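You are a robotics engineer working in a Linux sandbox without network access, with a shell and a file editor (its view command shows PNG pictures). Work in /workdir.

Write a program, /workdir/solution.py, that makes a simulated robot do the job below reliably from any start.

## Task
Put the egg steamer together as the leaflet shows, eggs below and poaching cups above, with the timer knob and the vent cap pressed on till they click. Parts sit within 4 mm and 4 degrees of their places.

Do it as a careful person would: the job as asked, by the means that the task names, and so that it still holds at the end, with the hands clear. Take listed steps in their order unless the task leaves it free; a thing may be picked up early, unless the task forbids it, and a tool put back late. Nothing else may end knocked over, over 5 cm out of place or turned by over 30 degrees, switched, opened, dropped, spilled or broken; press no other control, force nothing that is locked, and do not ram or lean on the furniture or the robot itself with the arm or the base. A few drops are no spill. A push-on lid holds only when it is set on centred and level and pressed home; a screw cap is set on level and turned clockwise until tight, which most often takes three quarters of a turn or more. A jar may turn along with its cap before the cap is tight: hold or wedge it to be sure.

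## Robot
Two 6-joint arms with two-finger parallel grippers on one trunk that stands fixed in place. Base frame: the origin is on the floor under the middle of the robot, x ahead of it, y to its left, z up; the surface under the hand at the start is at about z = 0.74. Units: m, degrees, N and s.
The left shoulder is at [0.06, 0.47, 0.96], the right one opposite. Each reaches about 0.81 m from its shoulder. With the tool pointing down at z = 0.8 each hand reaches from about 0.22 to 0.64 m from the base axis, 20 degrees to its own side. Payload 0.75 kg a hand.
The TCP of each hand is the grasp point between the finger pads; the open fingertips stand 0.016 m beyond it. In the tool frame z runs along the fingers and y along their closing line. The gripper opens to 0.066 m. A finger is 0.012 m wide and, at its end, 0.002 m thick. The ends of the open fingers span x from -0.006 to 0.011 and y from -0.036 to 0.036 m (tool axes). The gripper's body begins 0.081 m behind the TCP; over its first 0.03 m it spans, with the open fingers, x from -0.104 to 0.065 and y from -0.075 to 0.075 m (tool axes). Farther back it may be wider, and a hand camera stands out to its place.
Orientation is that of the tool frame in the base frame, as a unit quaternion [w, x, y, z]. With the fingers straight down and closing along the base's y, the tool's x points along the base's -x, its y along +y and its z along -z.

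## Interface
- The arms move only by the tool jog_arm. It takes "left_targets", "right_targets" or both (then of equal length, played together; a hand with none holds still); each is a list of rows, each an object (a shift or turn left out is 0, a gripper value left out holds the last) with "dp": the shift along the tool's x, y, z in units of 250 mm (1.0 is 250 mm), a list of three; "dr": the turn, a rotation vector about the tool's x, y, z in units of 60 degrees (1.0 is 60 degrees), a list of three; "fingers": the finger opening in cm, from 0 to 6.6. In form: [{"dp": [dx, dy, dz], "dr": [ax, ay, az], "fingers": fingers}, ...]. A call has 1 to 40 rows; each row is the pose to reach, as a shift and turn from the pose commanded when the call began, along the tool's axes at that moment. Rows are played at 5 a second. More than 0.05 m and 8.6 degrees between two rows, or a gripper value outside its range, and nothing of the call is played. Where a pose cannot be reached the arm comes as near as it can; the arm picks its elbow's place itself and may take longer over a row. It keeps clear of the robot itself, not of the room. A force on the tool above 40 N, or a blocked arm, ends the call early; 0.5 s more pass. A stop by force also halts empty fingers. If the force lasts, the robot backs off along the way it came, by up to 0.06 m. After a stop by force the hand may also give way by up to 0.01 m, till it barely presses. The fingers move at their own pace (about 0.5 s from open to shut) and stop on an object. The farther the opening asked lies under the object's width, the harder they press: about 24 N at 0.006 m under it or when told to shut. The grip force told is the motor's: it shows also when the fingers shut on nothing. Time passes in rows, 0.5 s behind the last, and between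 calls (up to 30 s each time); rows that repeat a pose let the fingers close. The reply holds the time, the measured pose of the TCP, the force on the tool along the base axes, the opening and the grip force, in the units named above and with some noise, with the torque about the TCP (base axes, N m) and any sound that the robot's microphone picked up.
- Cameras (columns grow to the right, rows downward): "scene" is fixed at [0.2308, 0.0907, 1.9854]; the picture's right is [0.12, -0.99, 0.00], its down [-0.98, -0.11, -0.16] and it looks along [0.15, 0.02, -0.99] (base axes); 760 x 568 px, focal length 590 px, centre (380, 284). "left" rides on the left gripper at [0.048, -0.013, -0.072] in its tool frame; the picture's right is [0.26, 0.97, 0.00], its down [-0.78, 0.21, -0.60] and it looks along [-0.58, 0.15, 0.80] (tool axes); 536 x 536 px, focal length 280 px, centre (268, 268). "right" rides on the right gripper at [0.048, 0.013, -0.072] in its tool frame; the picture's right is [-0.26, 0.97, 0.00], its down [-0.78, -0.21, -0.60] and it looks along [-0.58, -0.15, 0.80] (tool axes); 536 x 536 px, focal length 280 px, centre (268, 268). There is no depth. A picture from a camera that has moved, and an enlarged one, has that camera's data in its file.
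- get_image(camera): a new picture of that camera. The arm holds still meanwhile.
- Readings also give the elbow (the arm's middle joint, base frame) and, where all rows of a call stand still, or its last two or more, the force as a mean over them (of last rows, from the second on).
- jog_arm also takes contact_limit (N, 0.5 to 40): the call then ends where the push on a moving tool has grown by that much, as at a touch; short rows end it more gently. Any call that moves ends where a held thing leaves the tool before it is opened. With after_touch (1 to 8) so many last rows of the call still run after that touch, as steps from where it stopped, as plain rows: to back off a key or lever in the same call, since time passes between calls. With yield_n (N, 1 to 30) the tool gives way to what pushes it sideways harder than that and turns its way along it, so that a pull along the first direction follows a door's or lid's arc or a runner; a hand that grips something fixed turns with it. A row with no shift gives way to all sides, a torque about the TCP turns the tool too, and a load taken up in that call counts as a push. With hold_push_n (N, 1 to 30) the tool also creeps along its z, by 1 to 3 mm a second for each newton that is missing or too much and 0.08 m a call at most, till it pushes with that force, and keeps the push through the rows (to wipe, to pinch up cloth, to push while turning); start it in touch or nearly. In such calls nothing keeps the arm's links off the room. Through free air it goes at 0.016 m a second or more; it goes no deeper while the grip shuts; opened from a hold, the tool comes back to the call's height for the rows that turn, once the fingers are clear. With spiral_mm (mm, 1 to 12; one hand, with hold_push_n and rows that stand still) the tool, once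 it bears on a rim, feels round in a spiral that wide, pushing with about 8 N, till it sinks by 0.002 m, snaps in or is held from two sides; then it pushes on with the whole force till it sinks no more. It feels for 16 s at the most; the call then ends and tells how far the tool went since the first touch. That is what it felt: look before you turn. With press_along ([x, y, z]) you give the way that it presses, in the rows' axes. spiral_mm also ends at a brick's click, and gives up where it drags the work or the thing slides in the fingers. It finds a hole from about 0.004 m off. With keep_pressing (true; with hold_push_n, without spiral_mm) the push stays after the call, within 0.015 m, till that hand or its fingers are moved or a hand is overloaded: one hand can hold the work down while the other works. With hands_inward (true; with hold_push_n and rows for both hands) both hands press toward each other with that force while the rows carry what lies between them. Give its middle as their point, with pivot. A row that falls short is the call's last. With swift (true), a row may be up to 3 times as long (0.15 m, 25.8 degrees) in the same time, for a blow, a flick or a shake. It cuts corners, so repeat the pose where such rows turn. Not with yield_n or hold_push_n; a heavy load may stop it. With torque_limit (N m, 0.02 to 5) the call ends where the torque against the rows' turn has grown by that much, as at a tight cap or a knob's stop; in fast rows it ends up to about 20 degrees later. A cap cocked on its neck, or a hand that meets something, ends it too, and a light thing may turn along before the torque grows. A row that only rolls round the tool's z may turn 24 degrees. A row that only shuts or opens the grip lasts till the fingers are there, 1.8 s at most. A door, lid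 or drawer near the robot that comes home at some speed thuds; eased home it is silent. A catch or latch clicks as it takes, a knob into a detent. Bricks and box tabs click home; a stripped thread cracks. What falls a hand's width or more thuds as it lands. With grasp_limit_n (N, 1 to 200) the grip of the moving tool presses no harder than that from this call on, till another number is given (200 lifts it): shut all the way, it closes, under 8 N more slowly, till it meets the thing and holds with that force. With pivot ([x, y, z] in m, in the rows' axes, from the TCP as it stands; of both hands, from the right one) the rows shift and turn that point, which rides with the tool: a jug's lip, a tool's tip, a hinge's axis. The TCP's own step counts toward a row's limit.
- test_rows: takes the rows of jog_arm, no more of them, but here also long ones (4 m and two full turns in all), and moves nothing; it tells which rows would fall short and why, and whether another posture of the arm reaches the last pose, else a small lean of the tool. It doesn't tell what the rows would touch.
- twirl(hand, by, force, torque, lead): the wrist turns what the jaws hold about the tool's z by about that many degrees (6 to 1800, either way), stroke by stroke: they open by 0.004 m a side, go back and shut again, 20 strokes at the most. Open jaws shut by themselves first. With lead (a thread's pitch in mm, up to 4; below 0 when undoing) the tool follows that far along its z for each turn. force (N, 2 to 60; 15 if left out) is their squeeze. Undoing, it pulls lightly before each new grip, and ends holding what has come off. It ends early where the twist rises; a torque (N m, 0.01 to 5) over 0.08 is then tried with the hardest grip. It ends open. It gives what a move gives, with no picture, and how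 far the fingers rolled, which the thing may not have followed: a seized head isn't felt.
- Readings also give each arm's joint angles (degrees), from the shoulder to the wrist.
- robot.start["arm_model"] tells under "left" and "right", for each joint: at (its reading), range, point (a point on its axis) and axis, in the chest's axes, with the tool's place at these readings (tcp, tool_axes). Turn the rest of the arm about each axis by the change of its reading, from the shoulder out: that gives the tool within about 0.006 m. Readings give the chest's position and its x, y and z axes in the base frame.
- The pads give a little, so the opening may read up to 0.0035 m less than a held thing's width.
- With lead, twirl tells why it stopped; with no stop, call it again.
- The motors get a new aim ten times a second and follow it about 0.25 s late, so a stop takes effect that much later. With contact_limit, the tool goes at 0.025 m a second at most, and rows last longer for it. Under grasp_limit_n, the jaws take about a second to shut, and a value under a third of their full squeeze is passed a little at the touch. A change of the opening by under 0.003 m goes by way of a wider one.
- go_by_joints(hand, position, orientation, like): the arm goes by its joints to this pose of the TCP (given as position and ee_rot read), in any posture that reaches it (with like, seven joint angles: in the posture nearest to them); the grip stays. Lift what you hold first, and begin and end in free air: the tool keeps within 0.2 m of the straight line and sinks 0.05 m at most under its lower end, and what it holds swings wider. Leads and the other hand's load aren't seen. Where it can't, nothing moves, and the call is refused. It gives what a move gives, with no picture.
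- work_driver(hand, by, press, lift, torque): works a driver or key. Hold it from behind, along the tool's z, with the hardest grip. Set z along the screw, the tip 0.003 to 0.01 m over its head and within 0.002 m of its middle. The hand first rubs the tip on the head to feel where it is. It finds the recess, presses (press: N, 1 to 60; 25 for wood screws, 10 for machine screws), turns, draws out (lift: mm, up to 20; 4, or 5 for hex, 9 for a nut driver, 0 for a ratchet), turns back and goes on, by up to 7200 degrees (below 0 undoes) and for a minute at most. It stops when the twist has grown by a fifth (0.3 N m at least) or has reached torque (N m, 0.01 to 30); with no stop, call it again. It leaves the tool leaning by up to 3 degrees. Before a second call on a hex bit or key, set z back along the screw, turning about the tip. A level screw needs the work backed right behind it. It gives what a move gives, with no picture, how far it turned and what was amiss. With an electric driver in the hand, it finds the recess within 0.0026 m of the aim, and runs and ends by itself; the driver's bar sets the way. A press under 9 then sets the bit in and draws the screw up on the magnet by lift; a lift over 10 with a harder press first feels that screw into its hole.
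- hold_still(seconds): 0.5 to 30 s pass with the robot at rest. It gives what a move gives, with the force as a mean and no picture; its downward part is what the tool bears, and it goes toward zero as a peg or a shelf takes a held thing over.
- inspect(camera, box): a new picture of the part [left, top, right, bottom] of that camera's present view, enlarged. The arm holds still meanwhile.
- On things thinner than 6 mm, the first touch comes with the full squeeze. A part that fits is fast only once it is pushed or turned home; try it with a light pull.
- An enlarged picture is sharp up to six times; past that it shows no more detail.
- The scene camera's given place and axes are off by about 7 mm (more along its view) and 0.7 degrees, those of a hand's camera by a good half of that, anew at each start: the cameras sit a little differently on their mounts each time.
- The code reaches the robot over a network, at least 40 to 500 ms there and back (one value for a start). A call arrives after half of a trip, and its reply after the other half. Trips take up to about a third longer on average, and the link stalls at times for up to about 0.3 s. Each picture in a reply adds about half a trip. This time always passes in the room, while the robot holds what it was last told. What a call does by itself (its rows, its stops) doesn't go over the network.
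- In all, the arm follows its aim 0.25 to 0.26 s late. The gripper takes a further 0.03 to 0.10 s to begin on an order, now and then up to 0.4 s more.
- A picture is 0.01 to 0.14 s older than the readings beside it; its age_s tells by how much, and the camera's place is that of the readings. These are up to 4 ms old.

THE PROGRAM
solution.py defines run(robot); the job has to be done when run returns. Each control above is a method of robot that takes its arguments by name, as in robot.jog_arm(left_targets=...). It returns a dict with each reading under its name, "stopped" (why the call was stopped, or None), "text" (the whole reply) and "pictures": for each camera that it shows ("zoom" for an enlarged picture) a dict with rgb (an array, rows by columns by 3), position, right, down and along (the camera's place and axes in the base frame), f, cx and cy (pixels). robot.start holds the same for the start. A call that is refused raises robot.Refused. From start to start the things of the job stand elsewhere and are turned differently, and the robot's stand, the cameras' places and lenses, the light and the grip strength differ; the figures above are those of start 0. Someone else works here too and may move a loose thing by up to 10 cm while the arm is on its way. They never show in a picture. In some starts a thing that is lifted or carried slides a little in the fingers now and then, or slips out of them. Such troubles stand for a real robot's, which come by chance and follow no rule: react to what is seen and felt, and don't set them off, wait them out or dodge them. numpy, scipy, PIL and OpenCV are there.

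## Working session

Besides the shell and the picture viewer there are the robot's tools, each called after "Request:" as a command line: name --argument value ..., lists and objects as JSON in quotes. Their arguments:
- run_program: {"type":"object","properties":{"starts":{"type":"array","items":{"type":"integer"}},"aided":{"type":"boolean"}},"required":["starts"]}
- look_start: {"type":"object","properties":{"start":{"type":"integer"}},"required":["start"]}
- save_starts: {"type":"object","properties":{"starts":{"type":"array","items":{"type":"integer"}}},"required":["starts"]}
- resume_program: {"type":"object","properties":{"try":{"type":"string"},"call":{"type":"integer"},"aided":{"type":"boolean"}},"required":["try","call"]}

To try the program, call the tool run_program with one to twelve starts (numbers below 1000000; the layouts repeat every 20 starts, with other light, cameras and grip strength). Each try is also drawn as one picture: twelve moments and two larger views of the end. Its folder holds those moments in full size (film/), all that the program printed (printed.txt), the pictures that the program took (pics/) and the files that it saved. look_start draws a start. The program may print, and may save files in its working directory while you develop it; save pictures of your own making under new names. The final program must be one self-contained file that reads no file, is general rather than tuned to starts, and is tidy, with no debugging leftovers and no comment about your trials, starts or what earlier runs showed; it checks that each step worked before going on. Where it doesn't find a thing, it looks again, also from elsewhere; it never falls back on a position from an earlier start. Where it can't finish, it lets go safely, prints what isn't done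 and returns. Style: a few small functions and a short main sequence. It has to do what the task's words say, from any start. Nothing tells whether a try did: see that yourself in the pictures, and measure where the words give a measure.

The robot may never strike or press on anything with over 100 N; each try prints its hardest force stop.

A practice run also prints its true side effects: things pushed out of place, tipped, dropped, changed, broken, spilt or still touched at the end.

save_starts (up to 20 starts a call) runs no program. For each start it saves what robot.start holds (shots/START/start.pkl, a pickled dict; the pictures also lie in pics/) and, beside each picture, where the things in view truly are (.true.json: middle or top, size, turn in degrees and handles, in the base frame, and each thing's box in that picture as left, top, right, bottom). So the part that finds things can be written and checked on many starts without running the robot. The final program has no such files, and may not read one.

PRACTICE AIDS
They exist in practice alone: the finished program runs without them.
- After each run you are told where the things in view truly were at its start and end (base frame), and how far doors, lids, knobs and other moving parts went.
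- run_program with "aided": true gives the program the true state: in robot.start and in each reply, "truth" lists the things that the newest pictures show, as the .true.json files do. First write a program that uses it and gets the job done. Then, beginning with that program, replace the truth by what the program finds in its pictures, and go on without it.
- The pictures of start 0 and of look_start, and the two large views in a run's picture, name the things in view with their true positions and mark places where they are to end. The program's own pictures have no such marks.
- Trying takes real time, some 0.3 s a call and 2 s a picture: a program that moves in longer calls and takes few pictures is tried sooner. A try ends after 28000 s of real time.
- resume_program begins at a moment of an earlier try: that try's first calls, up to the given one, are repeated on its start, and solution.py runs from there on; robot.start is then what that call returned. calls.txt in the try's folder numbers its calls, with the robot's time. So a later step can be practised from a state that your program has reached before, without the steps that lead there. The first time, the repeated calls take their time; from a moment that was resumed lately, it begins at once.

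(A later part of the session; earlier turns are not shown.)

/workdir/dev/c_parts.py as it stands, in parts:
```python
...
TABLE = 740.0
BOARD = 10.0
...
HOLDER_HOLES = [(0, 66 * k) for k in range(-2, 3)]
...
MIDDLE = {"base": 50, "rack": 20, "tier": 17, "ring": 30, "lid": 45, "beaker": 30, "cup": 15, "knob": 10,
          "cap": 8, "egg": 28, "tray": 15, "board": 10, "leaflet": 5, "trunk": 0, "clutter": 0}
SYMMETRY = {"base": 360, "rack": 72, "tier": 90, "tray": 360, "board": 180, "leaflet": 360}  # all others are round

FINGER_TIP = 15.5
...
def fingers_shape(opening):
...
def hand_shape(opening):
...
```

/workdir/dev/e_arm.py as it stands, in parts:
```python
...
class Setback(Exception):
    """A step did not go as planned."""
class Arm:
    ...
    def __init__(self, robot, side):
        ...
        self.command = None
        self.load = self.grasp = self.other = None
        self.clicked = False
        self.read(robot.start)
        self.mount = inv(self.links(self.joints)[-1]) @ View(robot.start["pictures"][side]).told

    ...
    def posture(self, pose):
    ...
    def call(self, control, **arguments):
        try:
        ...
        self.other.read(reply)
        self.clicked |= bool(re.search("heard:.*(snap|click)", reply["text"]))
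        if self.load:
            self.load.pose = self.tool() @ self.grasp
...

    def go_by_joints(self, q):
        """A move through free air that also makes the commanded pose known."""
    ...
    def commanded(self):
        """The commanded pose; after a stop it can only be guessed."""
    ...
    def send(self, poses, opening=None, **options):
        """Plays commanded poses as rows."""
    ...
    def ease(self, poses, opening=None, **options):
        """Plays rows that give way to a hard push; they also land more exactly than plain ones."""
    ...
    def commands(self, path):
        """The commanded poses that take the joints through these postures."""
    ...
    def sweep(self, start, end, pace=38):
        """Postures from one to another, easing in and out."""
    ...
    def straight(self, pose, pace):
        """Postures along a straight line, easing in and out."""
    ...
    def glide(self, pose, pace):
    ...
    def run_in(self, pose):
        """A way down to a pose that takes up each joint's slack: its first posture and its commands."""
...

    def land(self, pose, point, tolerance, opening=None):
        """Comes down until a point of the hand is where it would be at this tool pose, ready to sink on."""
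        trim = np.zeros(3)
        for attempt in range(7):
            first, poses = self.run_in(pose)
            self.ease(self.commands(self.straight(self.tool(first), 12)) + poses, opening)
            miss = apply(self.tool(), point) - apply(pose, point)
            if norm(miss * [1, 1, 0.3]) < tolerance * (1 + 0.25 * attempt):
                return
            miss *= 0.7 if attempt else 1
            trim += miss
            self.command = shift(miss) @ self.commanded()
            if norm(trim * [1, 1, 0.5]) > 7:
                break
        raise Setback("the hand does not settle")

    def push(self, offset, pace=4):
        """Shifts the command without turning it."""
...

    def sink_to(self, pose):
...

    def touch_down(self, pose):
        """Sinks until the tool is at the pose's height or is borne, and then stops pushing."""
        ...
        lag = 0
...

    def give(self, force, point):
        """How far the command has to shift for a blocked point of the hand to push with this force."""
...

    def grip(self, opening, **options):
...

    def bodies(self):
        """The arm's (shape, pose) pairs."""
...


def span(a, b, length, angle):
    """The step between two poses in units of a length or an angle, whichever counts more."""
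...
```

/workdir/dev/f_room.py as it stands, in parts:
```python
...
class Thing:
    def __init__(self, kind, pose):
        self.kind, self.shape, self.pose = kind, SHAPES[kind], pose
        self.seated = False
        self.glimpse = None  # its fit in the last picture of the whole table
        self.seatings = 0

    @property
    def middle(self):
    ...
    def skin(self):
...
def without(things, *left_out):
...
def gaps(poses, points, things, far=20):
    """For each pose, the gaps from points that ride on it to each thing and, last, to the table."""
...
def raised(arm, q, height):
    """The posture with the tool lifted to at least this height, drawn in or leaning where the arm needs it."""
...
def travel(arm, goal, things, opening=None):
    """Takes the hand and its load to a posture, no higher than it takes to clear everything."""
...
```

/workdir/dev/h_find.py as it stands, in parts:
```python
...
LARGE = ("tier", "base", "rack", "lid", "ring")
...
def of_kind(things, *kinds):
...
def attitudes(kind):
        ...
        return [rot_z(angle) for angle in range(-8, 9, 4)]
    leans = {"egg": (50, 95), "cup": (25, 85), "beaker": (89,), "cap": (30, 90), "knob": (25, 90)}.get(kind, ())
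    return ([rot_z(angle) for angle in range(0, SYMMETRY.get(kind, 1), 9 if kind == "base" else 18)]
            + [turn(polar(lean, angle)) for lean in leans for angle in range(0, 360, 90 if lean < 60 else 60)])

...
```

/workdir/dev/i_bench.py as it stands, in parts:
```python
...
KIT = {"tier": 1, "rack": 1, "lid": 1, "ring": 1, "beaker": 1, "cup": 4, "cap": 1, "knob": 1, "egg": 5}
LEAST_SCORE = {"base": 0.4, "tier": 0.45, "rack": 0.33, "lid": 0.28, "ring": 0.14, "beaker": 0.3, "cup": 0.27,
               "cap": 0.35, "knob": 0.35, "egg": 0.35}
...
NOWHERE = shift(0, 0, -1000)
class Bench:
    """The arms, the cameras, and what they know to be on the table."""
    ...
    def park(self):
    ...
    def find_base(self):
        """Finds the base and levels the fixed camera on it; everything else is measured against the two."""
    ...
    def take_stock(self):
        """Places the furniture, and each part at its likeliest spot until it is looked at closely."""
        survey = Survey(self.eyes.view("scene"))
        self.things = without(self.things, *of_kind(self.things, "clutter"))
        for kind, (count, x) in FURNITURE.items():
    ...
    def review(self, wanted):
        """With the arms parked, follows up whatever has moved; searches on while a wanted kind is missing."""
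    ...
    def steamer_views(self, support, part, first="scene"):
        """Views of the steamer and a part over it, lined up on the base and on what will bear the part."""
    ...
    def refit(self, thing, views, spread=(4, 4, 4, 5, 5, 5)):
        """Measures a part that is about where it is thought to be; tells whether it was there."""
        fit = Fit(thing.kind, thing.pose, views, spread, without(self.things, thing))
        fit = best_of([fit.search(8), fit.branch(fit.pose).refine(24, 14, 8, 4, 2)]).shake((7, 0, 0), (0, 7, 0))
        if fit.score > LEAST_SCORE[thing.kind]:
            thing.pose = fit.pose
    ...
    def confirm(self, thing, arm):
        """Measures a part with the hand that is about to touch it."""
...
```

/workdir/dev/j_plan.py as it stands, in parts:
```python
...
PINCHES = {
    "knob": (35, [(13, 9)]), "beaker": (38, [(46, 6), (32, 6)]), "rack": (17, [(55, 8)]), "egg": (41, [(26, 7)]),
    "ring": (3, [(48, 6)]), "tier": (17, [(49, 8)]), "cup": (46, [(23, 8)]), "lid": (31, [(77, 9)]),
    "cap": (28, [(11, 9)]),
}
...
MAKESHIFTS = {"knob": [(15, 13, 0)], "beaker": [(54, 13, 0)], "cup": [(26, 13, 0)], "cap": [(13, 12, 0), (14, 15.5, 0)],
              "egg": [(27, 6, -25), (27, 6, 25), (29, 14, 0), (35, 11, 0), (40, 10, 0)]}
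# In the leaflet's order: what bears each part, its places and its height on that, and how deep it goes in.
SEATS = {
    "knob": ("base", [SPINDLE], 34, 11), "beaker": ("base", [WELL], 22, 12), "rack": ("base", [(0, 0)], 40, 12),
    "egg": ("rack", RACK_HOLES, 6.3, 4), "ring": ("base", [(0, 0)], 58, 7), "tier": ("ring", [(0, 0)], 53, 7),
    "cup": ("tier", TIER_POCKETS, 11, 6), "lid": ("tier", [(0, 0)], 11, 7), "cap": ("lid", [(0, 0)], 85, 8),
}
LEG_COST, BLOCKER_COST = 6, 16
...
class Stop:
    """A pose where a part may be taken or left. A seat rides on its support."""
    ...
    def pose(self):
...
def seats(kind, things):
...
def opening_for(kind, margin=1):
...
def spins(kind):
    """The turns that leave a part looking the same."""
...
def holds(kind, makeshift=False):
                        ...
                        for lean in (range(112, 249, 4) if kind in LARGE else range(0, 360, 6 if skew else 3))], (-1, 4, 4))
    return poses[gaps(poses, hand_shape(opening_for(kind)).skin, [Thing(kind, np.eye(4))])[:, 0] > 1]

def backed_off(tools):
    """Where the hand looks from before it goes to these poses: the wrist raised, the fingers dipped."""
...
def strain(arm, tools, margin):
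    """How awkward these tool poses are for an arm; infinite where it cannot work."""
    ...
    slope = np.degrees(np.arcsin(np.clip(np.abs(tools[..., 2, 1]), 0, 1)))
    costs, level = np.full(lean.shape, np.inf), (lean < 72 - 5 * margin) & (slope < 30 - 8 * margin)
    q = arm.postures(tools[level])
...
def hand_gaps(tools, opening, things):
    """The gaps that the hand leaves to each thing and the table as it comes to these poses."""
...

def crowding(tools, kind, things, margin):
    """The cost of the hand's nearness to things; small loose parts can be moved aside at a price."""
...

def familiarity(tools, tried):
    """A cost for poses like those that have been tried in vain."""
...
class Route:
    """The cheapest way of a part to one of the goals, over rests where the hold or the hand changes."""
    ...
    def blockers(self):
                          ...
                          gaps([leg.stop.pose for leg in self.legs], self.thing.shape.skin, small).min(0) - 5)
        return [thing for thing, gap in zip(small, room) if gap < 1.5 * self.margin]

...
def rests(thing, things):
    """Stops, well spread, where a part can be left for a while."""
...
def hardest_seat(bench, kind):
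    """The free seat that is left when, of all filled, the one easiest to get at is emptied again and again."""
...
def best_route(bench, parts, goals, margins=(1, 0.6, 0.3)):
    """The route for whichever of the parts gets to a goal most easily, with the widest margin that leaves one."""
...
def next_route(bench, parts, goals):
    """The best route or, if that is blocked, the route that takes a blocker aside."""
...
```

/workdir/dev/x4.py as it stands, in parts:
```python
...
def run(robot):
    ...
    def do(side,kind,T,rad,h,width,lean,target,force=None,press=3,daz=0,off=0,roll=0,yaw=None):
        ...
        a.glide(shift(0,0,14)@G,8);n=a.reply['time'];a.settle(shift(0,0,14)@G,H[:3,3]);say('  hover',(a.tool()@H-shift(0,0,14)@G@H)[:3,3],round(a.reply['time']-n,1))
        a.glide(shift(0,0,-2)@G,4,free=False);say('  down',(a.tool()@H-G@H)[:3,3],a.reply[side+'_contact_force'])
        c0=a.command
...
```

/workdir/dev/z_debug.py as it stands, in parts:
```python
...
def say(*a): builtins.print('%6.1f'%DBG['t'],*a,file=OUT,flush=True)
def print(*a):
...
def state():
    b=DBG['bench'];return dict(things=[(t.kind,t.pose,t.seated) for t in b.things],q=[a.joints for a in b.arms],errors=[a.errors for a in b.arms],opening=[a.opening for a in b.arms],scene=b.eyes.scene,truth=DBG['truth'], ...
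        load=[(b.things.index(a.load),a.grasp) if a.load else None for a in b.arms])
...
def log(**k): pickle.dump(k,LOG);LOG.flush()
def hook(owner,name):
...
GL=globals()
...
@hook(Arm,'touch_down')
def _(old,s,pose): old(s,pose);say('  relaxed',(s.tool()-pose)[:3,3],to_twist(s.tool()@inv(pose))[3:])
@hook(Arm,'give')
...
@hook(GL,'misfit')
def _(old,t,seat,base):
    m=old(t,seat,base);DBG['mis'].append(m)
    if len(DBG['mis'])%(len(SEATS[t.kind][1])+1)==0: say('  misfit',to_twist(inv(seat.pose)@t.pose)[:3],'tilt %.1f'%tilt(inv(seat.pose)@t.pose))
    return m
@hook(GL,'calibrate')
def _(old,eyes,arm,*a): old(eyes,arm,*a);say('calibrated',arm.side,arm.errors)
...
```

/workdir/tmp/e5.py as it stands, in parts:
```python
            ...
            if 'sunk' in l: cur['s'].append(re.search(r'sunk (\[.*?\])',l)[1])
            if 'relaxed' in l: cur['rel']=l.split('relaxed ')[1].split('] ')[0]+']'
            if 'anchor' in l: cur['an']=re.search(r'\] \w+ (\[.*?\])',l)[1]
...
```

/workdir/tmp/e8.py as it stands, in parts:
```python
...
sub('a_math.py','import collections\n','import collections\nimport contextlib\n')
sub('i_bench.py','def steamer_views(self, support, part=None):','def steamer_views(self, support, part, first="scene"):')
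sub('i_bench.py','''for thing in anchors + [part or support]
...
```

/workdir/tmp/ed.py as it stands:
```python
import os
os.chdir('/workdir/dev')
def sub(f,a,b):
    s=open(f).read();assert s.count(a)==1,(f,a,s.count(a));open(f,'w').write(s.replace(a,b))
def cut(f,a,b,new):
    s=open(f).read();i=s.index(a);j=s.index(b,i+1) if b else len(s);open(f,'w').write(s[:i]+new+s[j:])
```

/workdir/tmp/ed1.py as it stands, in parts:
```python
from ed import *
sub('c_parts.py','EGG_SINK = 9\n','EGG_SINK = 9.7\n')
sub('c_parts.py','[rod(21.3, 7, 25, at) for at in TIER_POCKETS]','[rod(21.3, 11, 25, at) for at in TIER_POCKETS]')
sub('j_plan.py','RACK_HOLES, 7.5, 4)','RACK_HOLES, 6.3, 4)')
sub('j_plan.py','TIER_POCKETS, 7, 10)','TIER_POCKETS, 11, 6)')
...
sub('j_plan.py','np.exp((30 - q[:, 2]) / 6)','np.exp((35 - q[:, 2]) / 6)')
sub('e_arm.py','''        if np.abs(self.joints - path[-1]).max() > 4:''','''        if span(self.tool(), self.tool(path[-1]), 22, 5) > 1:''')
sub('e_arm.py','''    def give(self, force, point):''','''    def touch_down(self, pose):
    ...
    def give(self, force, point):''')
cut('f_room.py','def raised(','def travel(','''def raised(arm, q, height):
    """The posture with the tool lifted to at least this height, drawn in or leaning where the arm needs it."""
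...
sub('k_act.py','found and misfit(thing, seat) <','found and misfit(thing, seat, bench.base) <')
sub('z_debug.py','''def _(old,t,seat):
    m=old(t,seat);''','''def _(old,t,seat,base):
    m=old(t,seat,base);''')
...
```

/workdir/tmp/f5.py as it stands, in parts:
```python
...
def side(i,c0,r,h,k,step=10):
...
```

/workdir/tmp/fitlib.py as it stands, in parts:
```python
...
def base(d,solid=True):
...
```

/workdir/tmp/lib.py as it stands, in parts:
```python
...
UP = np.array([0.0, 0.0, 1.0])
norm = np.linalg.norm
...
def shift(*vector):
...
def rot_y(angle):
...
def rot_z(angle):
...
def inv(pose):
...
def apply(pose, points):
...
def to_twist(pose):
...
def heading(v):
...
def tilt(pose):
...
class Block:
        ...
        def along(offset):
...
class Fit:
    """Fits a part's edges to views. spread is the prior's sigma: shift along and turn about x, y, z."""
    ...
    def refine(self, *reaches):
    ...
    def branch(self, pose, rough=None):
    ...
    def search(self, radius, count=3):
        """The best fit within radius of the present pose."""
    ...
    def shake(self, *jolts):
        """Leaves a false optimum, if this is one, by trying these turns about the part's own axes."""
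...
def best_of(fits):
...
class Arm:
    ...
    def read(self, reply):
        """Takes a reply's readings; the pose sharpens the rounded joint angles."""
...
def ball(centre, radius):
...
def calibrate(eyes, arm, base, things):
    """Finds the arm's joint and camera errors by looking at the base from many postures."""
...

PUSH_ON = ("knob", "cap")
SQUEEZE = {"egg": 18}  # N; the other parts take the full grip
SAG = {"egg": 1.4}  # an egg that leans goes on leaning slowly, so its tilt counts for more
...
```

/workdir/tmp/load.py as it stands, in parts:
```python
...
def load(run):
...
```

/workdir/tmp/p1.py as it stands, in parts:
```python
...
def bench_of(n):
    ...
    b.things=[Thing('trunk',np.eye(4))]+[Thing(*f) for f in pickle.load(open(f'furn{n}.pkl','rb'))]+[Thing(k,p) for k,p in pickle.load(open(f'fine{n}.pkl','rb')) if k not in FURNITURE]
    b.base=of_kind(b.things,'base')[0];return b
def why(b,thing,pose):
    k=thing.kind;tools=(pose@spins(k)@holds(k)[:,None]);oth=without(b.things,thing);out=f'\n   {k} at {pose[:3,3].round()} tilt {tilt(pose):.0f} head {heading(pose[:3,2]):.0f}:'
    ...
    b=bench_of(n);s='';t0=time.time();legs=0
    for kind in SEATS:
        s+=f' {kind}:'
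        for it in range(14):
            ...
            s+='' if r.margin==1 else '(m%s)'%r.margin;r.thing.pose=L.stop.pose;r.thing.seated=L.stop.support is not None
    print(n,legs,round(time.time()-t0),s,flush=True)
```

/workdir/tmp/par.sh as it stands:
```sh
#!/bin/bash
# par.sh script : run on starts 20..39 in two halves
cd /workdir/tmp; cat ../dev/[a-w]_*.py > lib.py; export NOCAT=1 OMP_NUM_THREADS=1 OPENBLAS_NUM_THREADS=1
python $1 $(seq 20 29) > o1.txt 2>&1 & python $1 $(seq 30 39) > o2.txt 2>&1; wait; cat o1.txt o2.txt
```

```bash
cd /workdir/tmp; cp -r ../dev ../tmp/dev_019; cat > ed2.py <<'E'
from ed import *
# ---- arm
cut('e_arm.py','    def land(self','    def push(self','''    def land(self, pose, point, tolerance, opening=None):
        """Comes down until a point of the hand is where it would be at this tool pose, ready to sink on."""
        for attempt, gain in enumerate((0.85, 0.6, 0.5, 0.5, 0)):
            first, poses = self.run_in(pose)
            self.ease(self.commands(self.straight(self.tool(first), 12)) + poses, opening)
            miss = apply(self.tool(), point) - apply(pose, point)
            if norm(miss * [1, 1, 0.15]) < tolerance * (1 + 0.2 * attempt ** 2):
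                return
            if norm(miss * [1, 1, 0.6]) > 6:
                break
            self.command = shift(gain * miss * [1, 1, 0.7]) @ self.commanded()
        raise Setback("the hand does not settle")

''')
cut('e_arm.py','    def touch_down(self','    def give(self','''    def sinking_drift(self):
        """How far the hand strays aside as it sinks after a landing."""
        return apply(rot_z(self.joints[0]), [0.15, 0.27, 0])

    def touch_down(self, pose):
        """Sinks gently until the tool is at the pose's height or is borne."""
        self.sink_to(shift(0, 0, 2) @ pose)
        lag = 0
        for _ in range(4):
            if (self.tool() - pose)[2, 3] > 0.1 and lag < 2.5:
                self.sink_to(shift(0, 0, -0.8) @ pose)
                lag += (self.tool() - pose)[2, 3] + 0.8

    def shove(self, pose):
        """Works the tool toward a nearby pose against friction, by moving the command on by what is missing."""
        for _ in range(6):
            if span(self.tool(), pose, 0.9, 0.6) > 1:
                self.ease([pose @ inv(self.tool()) @ self.commanded()] * 2)

''')
sub('f_room.py','''        self.seated = False
        self.glimpse = None  # its fit in the last picture of the whole table
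        self.seatings = 0
''','''        self.glimpse = None  # its fit in the last picture of the whole table
        self.seatings = 0
        self.seated = self.approved = self.clicked = False
''')
sub('e_arm.py','''        self.load = self.grasp = self.other = None
        self.clicked = False
''','''        self.load = self.grasp = self.other = None
        self.work = None  # the part that the hand last went for; a click is put down to it
''')
sub('e_arm.py','''        self.clicked |= bool(re.search("heard:.*(snap|click)", reply["text"]))
''','''        if self.work and self.work.kind in PUSH_ON and re.search("heard:.*(snap|click)", reply["text"]):
            self.work.clicked = self.work.seated = True
''')
sub('c_parts.py','''SYMMETRY = {''','''PUSH_ON = ("knob", "cap")
SYMMETRY = {''')
# ---- finding
sub('h_find.py','''    leans = {"egg": (50, 95), "cup": (25, 85),''','''    leans = {"egg": (50, 95), "cup": (25, 85, 170),''')
sub('h_find.py','''range(0, 360, 90 if lean < 60 else 60)])''','''range(0, 360, 60 if 60 < lean < 120 else 90)])''')
# ---- bench
sub('i_bench.py','''        self.things = without(self.things, *of_kind(self.things, "clutter"))''','''        self.things = of_kind(self.things, "trunk", "base")''')
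sub('i_bench.py','''        fit = Fit(thing.kind, thing.pose, views, spread, without(self.things, thing))
        fit = best_of([fit.search(8), fit.branch(fit.pose).refine(24, 14, 8, 4, 2)]).shake((7, 0, 0), (0, 7, 0))
''','''        def from_afar(offset):
            return start.branch(shift(offset) @ thing.pose).refine(24, 14, 8, 4, 2)

        start = Fit(thing.kind, thing.pose, views, spread, without(self.things, thing))
        fit = best_of([start.search(8), from_afar(0 * UP)])
        if fit.score < 1.45 * LEAST_SCORE[thing.kind]:
            fit = best_of([fit, *map(from_afar, 12 * np.r_[np.eye(3), -np.eye(3)])])
        fit = fit.shake((7, 0, 0), (0, 7, 0))
''')
# ---- planning
sub('j_plan.py','''(29, 14, 0), (35, 11, 0), (40, 10, 0)]}''','''(29, 14, 0), (35, 11, 0), (40, 10, 0), (35, 11, -50), (35, 11, 50)]}''')
sub('j_plan.py','''    return poses[gaps(poses, hand_shape(opening_for(kind)).skin, [Thing(kind, np.eye(4))])[:, 0] > 1]''','''    hand = hand_shape(opening_for(kind) + 8 * makeshift)
    return poses[gaps(poses, hand.skin, [Thing(kind, np.eye(4))])[:, 0] > 1]''')
sub('j_plan.py','''(slope < 30 - 8 * margin)''','''(slope < (24 if margin > 0.5 else 55))''')
cut('j_plan.py','def crowding(','def familiarity(','''def least_gap(margin):
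    """The gap that the hand has to keep; with no margin at all it may brush."""
    return 1.5 * margin if margin else -5


def crowding(tools, kind, things, margin):
    """The cost of the hand's nearness to things; small loose parts can be moved aside at a price."""
    room = hand_gaps(tools, opening_for(kind, margin), things)
    in_the_way = (room < least_gap(margin)) & [*map(can_give_way, things), False]
    least = np.where(in_the_way, 12, room).min(1)
    nearness = 120 / (1 + np.maximum(least, 0)) ** 2 - 20 * np.minimum(least, 0)
    return np.where(least > least_gap(margin), nearness, np.inf) + BLOCKER_COST * in_the_way.sum(1)


''')
sub('j_plan.py','if gap < 1.5 * self.margin]','if gap < least_gap(self.margin)]')
E
python ed2.py; cat > ../dev/k_act.py <<'E'
# ---------------------------------------------------------------- picking, placing and pressing

SQUEEZE = {"egg": 18}  # N; the other parts take the full grip
RELEASE_HEIGHT = {"egg": 0, "knob": 2, "cap": 2}  # over the seat; 0.9 for the other parts


def roomy_opening(thing, tool, things):
    """The opening that best shares the room between the part inside the fingers and the things outside."""
    def tightness(opening):
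        inside = gaps([tool], fingers_shape(opening).skin, [thing])[0, 0]
        return np.exp(-np.r_[inside, hand_gaps(tool[None], opening, without(things, thing))[0]] / 2).sum()
    width = PINCHES[thing.kind][0]
    return min(range(width + 4, width + 20, 3), key=tightness)


def grips(arm, thing):
    """Whether the shut fingers stand about as far apart as the part is wide."""
    width = PINCHES[thing.kind][0]
    return max(0.12 * width, 0.8 * width - 4) < arm.opening < 1.3 * width + 1


def take_hold(bench, thing, leg):
    """Goes to a part, makes sure that it is still there and shuts the fingers on it."""
    arm, planned, opening = leg.arm, thing.pose, roomy_opening(thing, leg.first, bench.things)
    travel(arm, arm.posture(backed_off(leg.first)), bench.things, opening)
    bench.confirm(thing, arm)
    bench.tried.append(leg.first)
    tool = thing.pose @ inv(planned) @ leg.first
    arm.work, thing.glimpse = thing, None
    arm.land(shift(0, 0, 8) @ tool, UP * FINGER_TIP, 0.9)
    overlap = FINGER_TIP - apply(inv(tool), thing.skin)[:, 2].min()
    arm.sink_to(shift(0, 0, min(overlap - 5.5, 0.8)) @ tool)
    arm.grip(0, grasp_limit_n=SQUEEZE.get(thing.kind, 200))
    if not grips(arm, thing):
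        arm.grip(opening)
        raise Setback(f"the fingers missed the {thing.kind}")


def pick(bench, thing, leg):
    take_hold(bench, thing, leg)
    leg.arm.load, leg.arm.grasp = thing, inv(leg.arm.tool()) @ thing.pose
    leg.arm.glide(shift(0, 0, 22) @ leg.arm.tool(), 8)


def release(bench, arm):
    arm.load = None
    arm.grip(roomy_opening(arm.work, arm.tool(), bench.things))
    arm.glide(backed_off(arm.tool()), 14)


def turned_like(pose, thing):
    """Of the poses that look the same as this one, the nearest to how the part is turned now."""
    step = SYMMETRY.get(thing.kind, 0.01)
    return pose @ rot_z(step * round(heading((inv(pose) @ thing.pose)[:3, 0]) / step))


def off_axis(thing, base):
    return (thing.pose - base.pose)[:3, 3] * [1, 1, 0]


def aim(bench, arm, stop):
    """Measures the part in the fingers and returns its goal; a large part keeps to the base's axis as it can."""
    thing, centring = arm.load, 0 * UP
    if stop.support:
        views = bench.steamer_views(stop.support, thing, arm.side)
        centring = -off_axis(stop.support, bench.base) * (thing.kind in LARGE)
    else:
        views = bench.views(ball(thing.middle, thing.shape.radius + 25), arm.side)
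    if not grips(arm, thing) or (not bench.refit(thing, views) and stop.support):
        raise Setback(f"the {thing.kind} has slipped")
    arm.grasp = inv(arm.tool()) @ thing.pose
    goal = shift(centring / max(norm(centring) / 0.8, 1)) @ turned_like(stop.pose, thing)
    if np.isinf(crowding((goal @ inv(arm.grasp))[None], thing.kind, without(bench.things, thing), 0)[0]):
        raise Setback(f"the {thing.kind} has shifted in the fingers")
    return goal


def line_up(bench, arm, stop):
    """Brings the held part to just above the stop, by eye; returns the tool's pose at which it will be down."""
    goal, tolerance = aim(bench, arm, stop), 0.4 if stop.support else 1.0
    above = shift(UP * (stop.depth + 4) - arm.sinking_drift())
    for attempt in range(4):
        arm.land(above @ goal @ inv(arm.grasp), arm.grasp[:3, 3], tolerance)
        goal = aim(bench, arm, stop)
        aside, askew = norm((above @ goal - arm.load.pose)[:2, 3]), norm(to_twist(inv(goal) @ arm.load.pose)[3:])
        if max(aside / 1.5, askew / 3) < tolerance * (1 + 0.3 * attempt):
            return goal @ inv(arm.grasp)
    raise Setback(f"the {arm.load.kind} does not line up")


def place(bench, leg):
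    arm, stop, thing = leg.arm, leg.stop, leg.arm.load
    bench.tried.append(leg.last)
    travel(arm, arm.posture(shift(0, 0, stop.depth + 16) @ leg.last), bench.things)
    tool = line_up(bench, arm, stop)
    arm.touch_down(shift(0, 0, RELEASE_HEIGHT.get(thing.kind, 0.9)) @ tool)
    if stop.support and (arm.tool() - tool)[2, 3] > 0.5 * stop.depth + 1:
        raise Setback(f"the {thing.kind} does not go in")
    if thing.kind == "egg":
        arm.call(arm.robot.hold_still, seconds=1)
    thing.seated = bool(stop.support)
    thing.seatings += thing.seated
    release(bench, arm)


def withdraw(arm):
    """Lifts the hand out of any touch, makes its commanded pose known again and notes a lost load."""
    if arm.load and (arm.load.clicked or not grips(arm, arm.load)):
        arm.load.pose, arm.load = arm.load.pose if arm.load.clicked else NOWHERE, None
    for _ in range(3):
        with contextlib.suppress(Setback):
            if arm.squeezes() and not arm.load:
                arm.grip(arm.opening + 10)
            height = min(arm.tool()[2, 3] + 40, TABLE + 280)
            arm.send(arm.commands(arm.sweep(arm.joints, raised(arm, arm.joints, height), 12)))
            return arm.go_by_joints(arm.joints)


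@contextlib.contextmanager
def with_recovery(arm):
    """Ends the steps inside at a setback, and withdraws the hand."""
    try:
        yield
    except Setback as setback:
        print("Setback:", setback)
        withdraw(arm)


def carry(bench, route):
    """Does a route's first leg; a part that will not go there is set down on the table."""
    thing, arm = route.thing, route.legs[0].arm
    with with_recovery(arm):
        pick(bench, thing, route.legs[0])
    for attempt in range(6):
        if not arm.load:
            return bench.park()
        with with_recovery(arm):
            goals = route.goals if attempt < 3 else rests(thing, bench.things)
            place(bench, best_route(bench, [thing], goals, [route.margin / 3, 0]).legs[0])
    raise Setback(f"the {thing.kind} cannot be set down")


def pressing_pose(bench, thing):
    """The best arm and tool pose for pressing on a part's top, and the point of the shut fingers that does it."""
    leans = np.arange(-66, 67, 3)
    tips = np.c_[2.95 - 5.25 * np.sign(leans), 0 * leans, 0 * leans + FINGER_TIP]
    top = shift(0, 0, thing.shape.skin[:, 2].max())
    tools = thing.pose @ top @ spins(thing.kind) @ np.array([[rot_y(180 + a) @ shift(-tip)] for a, tip in zip(leans, tips)])
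    costs = np.array([strain(arm, tools, 0.5) for arm in bench.arms]) + (leans[:, None] / 25) ** 2
    usable = np.isfinite(costs).any(0)
    costs[:, usable] += np.exp(4 - hand_gaps(tools[usable], 0, without(bench.things, thing)).min(1) / 2)
    arm, lean, spin = np.unravel_index(costs.argmin(), costs.shape)
    return bench.arms[arm], tools[lean, spin], tips[lean]


def press(bench, thing):
    """Presses a push-on part with the shut fingers, harder and harder, until it clicks."""
    arm, tool, tip = pressing_pose(bench, thing)
    arm.work, hold = thing, inv(thing.pose) @ tool
    with with_recovery(arm):
        travel(arm, arm.posture(backed_off(tool)), bench.things, opening_for(thing.kind))
        bench.confirm(thing, arm)
        arm.land(shift(0, 0, 6) @ thing.pose @ hold, tip, 0.7, opening=0)
        arm.sink_to(thing.pose @ hold)
        touching = arm.commanded()
        for _ in range(4):
            if not thing.clicked:
                arm.push(arm.give(-8 * UP, tip))
        arm.push((touching - arm.commanded())[:3, 3], 8)
        withdraw(arm)
    bench.park()


def slide_back(bench, thing):
    """Slides and turns a large part back onto the base's axis, and a little past it to draw its support along."""
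    seat = seats(thing.kind, bench.things)[0]
    goal = shift(-1.4 * off_axis(seat.support, bench.base)) @ turned_like(seat.pose, thing)
    for leg in Route(bench, thing, [Stop(goal)], [], 0.6).legs:
        with with_recovery(leg.arm):
            take_hold(bench, thing, leg)
            leg.arm.shove(goal @ inv(levelled(thing, goal)) @ leg.arm.tool())
            thing.pose = goal
            release(bench, leg.arm)
    thing.pose = levelled(thing, goal)
    bench.park()


def levelled(thing, seat):
    """A large part's pose with the height and the level of its seat, and with its turn too if the part is round."""
    facing = heading((thing.pose if thing.kind in SYMMETRY else seat)[:3, 0])
    return shift(*thing.middle[:2], seat[2, 3]) @ rot_z(facing)


def let_go(bench):
    """Lowers what a hand still holds onto what is under it, opens the fingers and parks."""
    for arm in bench.arms:
        if arm.load:
            lowered = [shift(0, 0, -drop) @ arm.load.pose for drop in range(400)]
            drop = np.argmax(gaps(lowered, arm.load.shape.skin, without(bench.things, arm.load)).min(1) < 2)
            with contextlib.suppress(Setback):
                arm.glide(shift(0, 0, -drop) @ arm.tool(), 12)
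            arm.load = None
        withdraw(arm)
    with contextlib.suppress(Setback):
        bench.park()


E
cat > ../dev/l_job.py <<'E'
# ---------------------------------------------------------------- the job

TOLERANCE = 4  # mm and degrees
SAG = {"egg": 1.4}  # an egg that leans goes on leaning slowly, so its tilt counts for more


def turn_error(thing, pose):
    return heading((inv(turned_like(pose, thing)) @ thing.pose)[:3, 0])


def misfit(thing, seat):
    """How far a part is from a seat, in mm or degrees, whichever is more."""
    leaning = tilt(inv(seat.pose) @ thing.pose) * SAG.get(thing.kind, 1)
    return max(norm(thing.middle - apply(seat.pose, UP * MIDDLE[thing.kind])), np.hypot(leaning, turn_error(thing, seat.pose)))


def check_seats(bench, kind):
    """Measures the seated parts of a kind; those that are off count as loose again."""
    parts, places = [thing for thing in of_kind(bench.things, kind) if thing.seated], seats(kind, bench.things)
    views = bench.steamer_views(places[0].support, parts[0]) if parts else []
    for thing in parts:
        found = bench.refit(thing, views)
        seat = min(places, key=lambda seat: misfit(thing, seat))
        limit = TOLERANCE if thing.approved else min(2.5 + 0.5 * thing.seatings, TOLERANCE)
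        thing.seated = thing.approved = misfit(thing, seat) < limit and found or thing.clicked
        if thing.seated and kind in LARGE:
            thing.pose = levelled(thing, seat.pose)
    return all(thing.seated for thing in parts)


def set_in(bench, kind):
    """Works on the parts of one kind until all of them are seen to sit right."""
    fewest = np.inf
    for _ in range(6 + 3 * KIT[kind]):
        bench.review(kind)
        if not check_seats(bench, kind):
            bench.review(kind)
        loose = [thing for thing in of_kind(bench.things, kind) if not thing.seated]
        if not loose:
            return
        if len(loose) < fewest:
            fewest, bench.tried = len(loose), []
        carry(bench, next_route(bench, loose, [hardest_seat(bench, kind)]))
    raise Setback(f"the {kind} does not come to sit right")


def press_home(bench, kind):
    """Presses a push-on part until it has clicked."""
    thing = of_kind(bench.things, kind)[0]
    for _ in range(2):
        if not thing.clicked:
            press(bench, thing)
            set_in(bench, kind)
    if not thing.clicked:
        raise Setback(f"the {kind} does not click")


def straighten(bench, kind):
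    """Sees that the work on one kind has not pushed the stack off the base's axis, and slides it back if it has."""
    stack = [of_kind(bench.things, name)[0] for name in (kind, SEATS[kind][0]) if name in LARGE]
    for limit in (3.1, 3.5, TOLERANCE):
        if all(norm(off_axis(thing, bench.base)) + 0.85 * abs(turn_error(thing, bench.base.pose)) < limit for thing in stack):
            return
        if limit < TOLERANCE:
            slide_back(bench, stack[0])
            set_in(bench, kind)
    raise Setback(f"the {stack[0].kind} stays off the base's axis")


def assemble(bench, kind):
    """Does one step of the leaflet."""
    set_in(bench, kind)
    if kind in PUSH_ON:
        press_home(bench, kind)
    straighten(bench, kind)


def is_shaky(egg, tray):
    """Whether an egg stands on end on a board, where the first jolt would set it rolling."""
    from_holes = norm(apply(inv(tray.pose), egg.middle)[:2] - HOLDER_HOLES, axis=1)
    return tilt(egg.pose) < 15 and egg.pose[2, 3] > TABLE + BOARD / 2 and from_holes.min() > 15


def secure_eggs(bench):
    """Moves shaky eggs into the holder, those near the table's edge first."""
    for _ in range(KIT["egg"]):
        bench.review("egg")
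        shaky = [egg for egg in of_kind(bench.things, "egg") if is_shaky(egg, of_kind(bench.things, "tray")[0])]
        if not shaky:
            return
        egg = min(shaky, key=lambda egg: egg.middle[0])
        carry(bench, next_route(bench, [egg], [stop for stop in rests(egg, bench.things) if tilt(stop.pose) < 1]))


def prepare(bench):
    """Finds everything on the table and calibrates the arms against the base."""
    for arm in bench.arms:
        arm.go_by_joints(arm.joints)
    bench.park()
    bench.find_base()
    bench.take_stock()
    for arm in bench.arms:
        calibrate(bench.eyes, arm, bench.base, bench.things)


def succeeds(step, bench, *arguments):
    """Does a step; after a setback that it cannot get over, lets go and begins it afresh, twice at most."""
    for _ in range(3):
        try:
            step(bench, *arguments)
            return True
        except Setback as setback:
            print("Setback:", setback)
            let_go(bench)
            for thing in bench.things:
                thing.glimpse = None
    return False


def run(robot):
    bench, to_do = Bench(robot), list(SEATS)
    if succeeds(prepare, bench):
        succeeds(secure_eggs, bench)
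        while to_do and succeeds(assemble, bench, to_do[0]):
            to_do.pop(0)
    print(f"Not done: {', '.join(to_do)}." if to_do else "The steamer is assembled.")
E
cat > ed3.py <<'E'
from ed import *
sub('e_arm.py','''    def bodies(self):''','''    def squeezes(self):
        return self.opening > 0.4 and self.reply[self.side + "_finger_force"] > 5

    def bodies(self):''')
sub('z_debug.py','''def _(old,t,seat,base):
    m=old(t,seat,base)''','''def _(old,t,seat):
    m=old(t,seat)''')
sub('z_debug.py',"say('  relaxed'","say('  down'")
sub('z_debug.py','''@hook(GL,'calibrate')''','''@hook(GL,'slide_back')
def _(old,b,t): log(what='pick',**state());say('SLIDE',t.kind,off_axis(t,b.base),'%.1f'%turn_error(t,b.base.pose),'call',DBG['n']);old(b,t)
@hook(Arm,'shove')
def _(old,s,pose):
    n=DBG['n'];a=s.tool();old(s,pose);say('  shove',DBG['n']-n,(a-pose)[:3,3],to_twist(a@inv(pose))[3:],'->',(s.tool()-pose)[:3,3],to_twist(s.tool()@inv(pose))[3:],'F',s.reply[s.side+'_contact_force'])
@hook(GL,'assemble')
def _(old,b,kind):
    old(b,kind);say('STEP',kind,*['%s %s %.1f'%(t.kind,off_axis(t,b.base)[:2],turn_error(t,b.base.pose)) for t in b.things if t.seated and t.kind in LARGE],'pics',DBG['pic'])
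@hook(GL,'calibrate')''')
sub('z_debug.py',"things=[(t.kind,t.pose,t.seated) for t in b.things]","things=[(t.kind,t.pose,bool(t.seated)) for t in b.things]")
E
python ed3.py; sed -i "s/'relaxed/'down/g; s/if 'down' in l/if ' down ' in l/" e2.py e5.py; cat ../dev/x10.py | head -60
```

```text
X=dict(off=np.zeros(3),s=0,line='')
def off_axis(stop,base): return np.zeros(3)
@hook(GL,'aim')
def _(old,b,arm,stop): return shift(X['off'])@old(b,arm,stop)
def ttilt(arm,pic=True):
    r=arm.robot.get_image(camera=arm.side) if pic else arm.reply
    c=apply(true_base()@inv(DBG['bench'].base.pose)@X['seat'].pose,[0,0,28]);E=[t for t in r.get('truth') or [] if t['name']=='brown egg' and norm(np.array(t['centre'])*1000-c)<25]
    return E[0]['tilt'] if E else None
def note(arm,tag,pose): X['line']+=' %s%s'%(tag,(arm.tool()-pose)[:3,3])
def light(arm,pose):
    arm.sink_to(shift(0,0,1.5)@pose);lag=0
    for _ in range(4):
        if (arm.tool()-pose)[2,3]<0.1 or lag>2.5: break
        arm.sink_to(shift(0,0,-0.8)@pose);lag+=(arm.tool()-pose)[2,3]+0.8
def touch_down(arm,pose):
    light(arm,pose)
    if arm.load.kind!='egg' or 'seat' not in X: return
    s=X['s'];p=arm.grasp[:3,3];note(arm,'t',pose);per=arm.give(-UP,p)
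    if s==1: arm.push(4*per)
    if s==2: arm.push(8*per);note(arm,'p',pose);arm.push(-7*per)
    if s==3:
        arm.push(4*per);c=arm.commanded()
        arm.ease([shift(polar(2.5*(1-k/16),k*75))@c for k in range(17)]+[c]);note(arm,'p',pose);arm.push(-3*per)
    if s==4: arm.push(3*per)
    if s in(4,6):
        arm.grip(0,grasp_limit_n=4);arm.grip(0,grasp_limit_n=1);X['line']+=' f%.1f w%.1f'%(arm.reply[arm.side+'_finger_force'],arm.opening)
    if s==5:
        c=arm.commanded();arm.send([c]*3,hold_push_n=4,spiral_mm=1.5,press_along=(-c[2,:3]).tolist())
    if s: note(arm,'e',pose)
    X['line']+=' F%s held %s/%s'%(np.array(arm.reply[arm.side+'_contact_force']).round(),ttilt(arm,False),ttilt(arm));X['pose']=pose
Arm.touch_down=touch_down
@hook(Arm,'glide')
def _(old,arm,*a):
    if 'pose' in X:
        note(arm,'o',X.pop('pose'));X['line']+=' open %s/%s'%(ttilt(arm,False),ttilt(arm))
    old(arm,*a)
def run(robot):
  log(what='start',start={k:v for k,v in robot.start.items()})
  try:
    b=Bench(Spy(robot));prepare(b);set_in(b,'rack');S=seats('egg',b.things);k0=int(b.base.pose[0,3]*10);egg=None;t0=DBG['t']
    for k in range(14):
        if DBG['t']>t0+700: break
        try:
            b.tried=[];seat=X['seat']=S[(k//3+k0)%5]
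            r=min((Route(b,e,[seat],[],0.6) for e in ([egg] if egg else of_kind(b.things,'egg'))),key=lambda r:r.cost)
            if not r.legs: continue
            egg=r.thing;L=r.legs[0];arm=L.arm;egg.seated=False;take_posture(arm.other,PARK,b.things)
            X['s']=(k+k0)%7;X['off']=0.8*unit(np.cross(L.last[:3,1],UP))*(-1)**k;X['line']='S%d L%d off%s'%(X['s'],180-tilt(L.last),X['off'][:2])
            pick(b,egg,L);place(b,L);arm.go_by_joints(arm.joints)
            b.refit(egg,b.steamer_views(seat.support,egg));say('RESULT',X['line'],'end %s %.1f'%(ttilt(arm,False),tilt(egg.pose)),np.degrees(egg.pose[:2,2]))
        except Setback as e:
            say('RESULT',X['line'],e);X.pop('pose',0)
            if arm.load:
                if 'go in' not in str(e):
                    withdraw(arm)
                    with contextlib.suppress(Setback): X['s']=0;X['off']*=0;place(b,best_route(b,[egg],S,[.3]).legs[0])
                if arm.load: arm.load=None;arm.grip(58)
            withdraw(arm);b.park();b.refit(egg,b.steamer_views(seat.support,egg))
  except Exception: say(traceback.format_exc());builtins.print(traceback.format_exc()[-300:])
```

```bash
cd /workdir/tmp; cat > ed4.py <<'E'
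from ed import *
cut('k_act.py','def withdraw(arm):','@contextlib.contextmanager','''def withdraw(arm):
    """Lifts the hand out of any touch, makes its commanded pose known again and notes a lost load."""
    if arm.load and arm.load.clicked:
        arm.load = None
    for _ in range(3):
        with contextlib.suppress(Setback):
            if arm.squeezes() and not arm.load:
                arm.grip(arm.opening + 10)
            height = min(arm.tool()[2, 3] + 40, TABLE + 280)
            arm.send(arm.commands(arm.sweep(arm.joints, raised(arm, arm.joints, height), 12)))
            arm.go_by_joints(arm.joints)
            break
    if arm.load and not arm.squeezes():
        arm.load.pose, arm.load = NOWHERE, None


''')
sub('k_act.py','''        if not arm.load:
            return bench.park()
        with with_recovery(arm):
            goals = route.goals if attempt < 3 else rests(thing, bench.things)
            place(bench, best_route(bench, [thing], goals, [route.margin / 3, 0]).legs[0])
    raise Setback(f"the {thing.kind} cannot be set down")
''','''        if arm.load:
            with with_recovery(arm):
                goals = route.goals if attempt < 3 else rests(thing, bench.things)
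                place(bench, best_route(bench, [thing], goals, [route.margin / 3, 0]).legs[0])
    if arm.load:
        raise Setback(f"the {thing.kind} cannot be set down")
    bench.park()
''')
sub('k_act.py','    if not grips(arm, thing) or (not bench.refit','    if not arm.squeezes() or (not bench.refit')
cut('k_act.py','def grips(arm','def take_hold','')
sub('k_act.py','''    if not grips(arm, thing):
        arm.grip(opening)''','''    width = PINCHES[thing.kind][0]
    if not (arm.squeezes() and 0.8 * width - 4 < arm.opening < 1.3 * width + 1):
        arm.grip(opening)''')
E
python ed4.py; python - <<'E'
s=open('/workdir/tmp/p1.py').read()
s=s.replace("""    for kind in SEATS:
        s+=f' {kind}:'""","""    for it in range(5):
        sh=[e for e in of_kind(b.things,'egg') if is_shaky(e,of_kind(b.things,'tray')[0])]
        if not sh: break
        egg=min(sh,key=lambda e:e.middle[0])
        try: r=next_route(b,[egg],[x for x in rests(egg,b.things) if tilt(x.pose)<1])
        except Setback as e: s+=' SECURE FAIL';break
        L=r.legs[0];legs+=1;s+=' [%s]%s%d/%d=%.0f%s'%(r.thing.kind,L.arm.side[0],lean(L.first),lean(L.last),r.cost-6,'' if r.margin==1 else '(m%s)'%r.margin);r.thing.pose=L.stop.pose
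    for kind in SEATS:
        s+=f' {kind}:'""")
s=s.replace("""    print(n,legs""","""        if kind in('egg','cup','cap'):
            t=of_kind(b.things,SEATS[kind][0])[0];r=Route(b,t,[Stop(t.pose@rot_z(4))],[],.6);s+=' SL%.0f'%(r.cost-6)
    print(n,legs""")
s=s.replace("b.base=of_kind(b.things,'base')[0];return b","b.base=of_kind(b.things,'base')[0]\n    return b")
open('/workdir/tmp/p1.py','w').write(s)
E
time ./par.sh p1.py | sed -E 's/(knob|beaker|rack|ring|tier|lid|cap): /\1:/g'
```

```text
20 23 40  knob:l30/29=10 beaker:r13/14~ l42/44=9 rack:l19/19=3 egg: l14/29=5 l48/47=9 r38/50> l21/20=6 r38/50> l12/11=4 l19/12~ l55/38=8 SL2 ring:l3/3=2 tier:r4/3> l32/31=3 cup: l19/38=5 l35/35=6 l14/14=3 l9/8=3 SL3 lid:r3/4> l32/31=3 cap:r8/8> l27/26=15 SL10
21 21 32  [egg]l0/0=3 [egg]r2/3=3 knob:r18/18=7 beaker:r33/33=4 rack:l16/23=3 egg: l36/36=7 r45/45=10 l18/18=6 l32/56=9 l3/8~ l59/35=8 SL2 ring:l3/3=2 tier:r56/56=8 cup: l35/36=5 r41/42=6 l14/14=3 l3/5~ l45/35=5 SL3 lid:r60/60=8 cap:r1/0> l30/29=16 SL10
22 21 38  [egg]r0/0=3 [egg]r0/0=3 [egg]l0/0=3 knob:r0/0=4 beaker:r11/12=2 rack:l20/19=3 egg: l1/39=5 r24/24=6 l15/14=5 l21/21=6 r3/7~ l46/48=9 SL2 ring:l3/3=2 tier:r36/36=4 cup: l33/33=5 r23/24=3 l14/15=3 l17/17=3 SL3 lid:r35/36=4 cap:r1/2> l30/30=16 SL10
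23 21 49  knob:r26/27=9 beaker:r42/42=6 rack:l11/11=2 egg: l22/23=6 l45/44=10 l22/65=13 r34/54=9 [cup]l8/9> l4/10~ l46/47=9 SL2 ring:l3/3=2 tier:r3/3> l48/47=6 cup: l2/26=4 l32/32=4 l9/8=2 l5/5=3 SL2 lid:r7/8> l24/23=2 cap:r21/21>(m0.6) l23/23=14 SL10
24 18 28  [egg]l0/0=3 knob:r0/0=5 beaker:r18/18=3 rack:l40/39=5 egg: r50/51=11 l32/32=5 r27/27=6 r29/30=7 l48/57=22 SL3 ring:l27/28=4 tier:r32/32=4 cup: r25/45=7 l29/29=4 r23/24=4 l16/32=4 SL4 lid:r36/36=4 cap:r0/0> r39/39=16 SL12
25 18 25  knob:r21/21=6 beaker:r35/36=4 rack:l20/19=3 egg: l33/32=7 r44/45=10 l35/54=9 l26/59=17 r19/8~ l44/50=10 SL2 ring:l3/4=2 tier:r55/56=8 cup: l35/35=5 r41/42=6 l15/14=3 l6/11=3 SL3 lid:r60/60=8 cap:r0/0> l30/29=16 SL10
26 22 50  knob:r0/0=5 beaker:r0/0=1 rack:l0/0> r40/40=4 egg: r41/42=8 r45/60=28(m0.6) r7/1~ r46/48=7 r44/63=21 l56/56>(m0.6) r18/18=5 SL3 ring:[cup]l8/9> l7/8> r28/28=3 tier:r31/32=4 cup: r27/45=5 r25/51=6 r23/24=4 l3/3> r21/21=3 SL4 lid:r35/36=4 cap:r35/36=24(m0.6) SL11
27 18 23  [egg]l0/0=3 knob:r3/3=5 beaker:r21/21=3 rack:l33/39=5 egg: r34/54=10 l32/32=7 r30/30=6 l33/53=10 r31/54=14 SL3 ring:l31/31=4 tier:r35/36=4 cup: r50/51=9 l33/32=5 r30/30=4 l29/29=5 SL4 lid:r33/40=4 cap:r0/0> r41/42=16 SL12
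28 18 17  [egg]r3/3=3 knob:r18/17=8 beaker:r33/32=4 rack:l13/19=3 egg: l35/35=7 r45/44=10 l16/17=5 l23/65=21 l9/4~ l52/41=8 SL2 ring:l3/3=2 tier:r55/55=7 cup: l13/38=4 r42/41=6 l15/14=3 l9/11=3 SL3 lid:r56/55=8 cap:l4/29=11 SL10
29 17 34  knob:r3/2=5 beaker:r27/26=3 rack:l36/35=5 egg: r50/47=12 l33/32=6 r29/30=6 l26/65=24 l44/44=21 SL3 ring:l27/27=3 tier:r36/35=4 cup: r47/47=8 l29/29=4 r27/26=4 l29/29=4 SL4 lid:r39/39=4 cap:r4/5> r41/41=16 SL12
30 15 35  knob:r0/0=4 beaker:r12/12=2 rack:l19/19=3 egg: l6/38=5 r3/30=5 l12/11=3 r15/15=4 FAIL there is no way to move the egg
   egg at [655.  37. 740.] tilt 1 head -45: left 0 right 0
   egg at [469.  56. 786.] tilt 0 head -84: left 769 best gap 7.2 rack leans -66,-63,-60,-57,-54,-51,-48,-45,-42,-39,-36,-33,-30,-27,-24,-21,-18,-15,-12,-9,-6,-3,0,3,6,9,12,15,18,21,24,27,30,33,36,39,42,45,48,51,54,57,60,63 right 256 best gap 5.7 egg leans -66,-63,-60,-57,-54,-51,-48,-45,-42,-39,-36,-33,-30,-27,-24,33,36,39,42,45,48,51,54,57,60,63
 SL2 ring:l3/4=2 tier:r32/32=4 cup: l3/32=4 r21/21=3 l11/11=3 l11/11=3 SL2 lid:r36/36=4 cap:r36/36=26 SL10
31 18 26  knob:r3/3=5 beaker:r17/18=3 rack:l35/36=4 egg: r50/51=10 l29/59=11 l7/1~ r50/45=8 l49/54=11 l4/7~ r46/48=9 SL3 ring:l27/27=3 tier:r32/32=4 cup: r24/45=6 l9/29=4 r24/24=3 r20/21=4 SL4 lid:r36/36=4 cap:r39/39=23(m0.6) SL12
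32 24 40  [egg]r3/3=3 knob:r36/36> l32/33=10 beaker:l44/45=7 rack:l11/20=3 egg: l30/30=6 l48/48=10 l19/18=5 r28/60> l12/12=4 l25/4~ l47/48=8 SL2 ring:l3/3=2 tier:[cup]r0/0> r7/8> l20/20=2 cup: l33/33=5 l29/30=5 l11/44=5 r0/0> l9/9=2 SL2 lid:r19/20> l24/24=3 cap:l24/54=25 SL10
33 21 30  [egg]l1/0=3 [egg]r11/12=4 knob:r36/35=12 beaker:r44/44=6 rack:l11/11=2 egg: l24/23=4 l20/20=9 l10/11=4 l9/8=4 l6/5=4 SL2 ring:l3/3=2 tier:r0/0> l28/27=3 cup: l26/26=4 l26/26=4 l9/8=2 l7/12~ l36/44=6 SL2 lid:r11/12> l28/27=3 cap:l39/38=28 SL10
34 21 41  [egg]l0/0=3 knob:r5/5>(m0.6) l54/53=31(m0.6) beaker:l36/35=4 rack:l0/0> r63/63=15 egg: r29/30=6 r33/32=8 r27/27=6 r45/44=12 l22/24> r6/6=4 SL2 ring:l3/4> r4/4=2 tier:r20/20=3 cup: r3/29=4 r30/30=5 r8/9=2 r32/33=5 SL2 lid:r23/24=2 cap:r25/27=21 SL10
35 26 48  [egg]r0/0=3 [egg]r0/0=3 knob:r0/0>(m0.6) l56/57=32(m0.6) beaker:r32/33=5 rack:[cup]l0/0> [cup]l6/14> l0/0> r28/28=3 egg: r39/39=7 r41/42=9 r32/33=8 r15/15=5 r4/5~ r47/48=7 SL3 ring:l15/16> r8/8=2 tier:r27/28=3 cup: r39/39=5 r42/42=7 l3/3> r21/21=3 l3/3> r15/15=3 SL3 lid:r31/32=3 cap:r33/33=26(m0.6) SL11
36 19 55  knob:r3/3=5 beaker:r18/18=2 rack:l40/39=5 egg: r28/45=11 l33/32=7 r27/27=6 l11/12~ l47/47=8 l28/40~(m0.6) r47/47=9 SL3 ring:l31/31=4 tier:r36/36=4 cup: r48/48=7 l10/32=4 r5/24=4 l29/29=6 SL4 lid:r36/36=4 cap:l0/2>(m0.6) l48/47=17 SL12
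37 17 32  knob:r3/3=5 beaker:r18/18=3 rack:l40/40=5 egg: r13/51=13 l7/36=5 r17/45=14 l38/51=9 r28/57=13 SL3 ring:l31/32=4 tier:r36/36=4 cup: r48/48=8 l15/33=4 r24/24=4 l13/33=4 SL4 lid:r40/40=4 cap:r5/5> r39/39=16 SL12
38 19 25  [egg]l0/0=3 knob:r18/18=8 beaker:r36/36=4 rack:l20/20=3 egg: l33/33=6 r48/48=10 l36/54=8 l45/59=15 r16/10~ l46/48=9 SL2 ring:l3/4=2 tier:r55/56=8 cup: l10/39=4 r44/45=6 l14/15=3 l11/12=3 SL3 lid:r60/60=8 cap:r17/17> l30/30=16 SL10
39 21 23  [egg]r0/0=3 [egg]r0/0=3 knob:r0/0=4 beaker:r5/6=2 rack:l0/0> r48/48=7 egg: r24/24=5 r48/48=10 r12/12=4 l34/54=8 l41/54> r6/6=4 SL2 ring:l0/0> r44/44=7 tier:r16/16=3 cup: r27/27=4 r24/24=4 r8/9=2 r27/27=5 SL2 lid:r19/20=2 cap:r33/33=27 SL10
real	5m57.359s
user	10m53.681s
sys	0m30.904s
```

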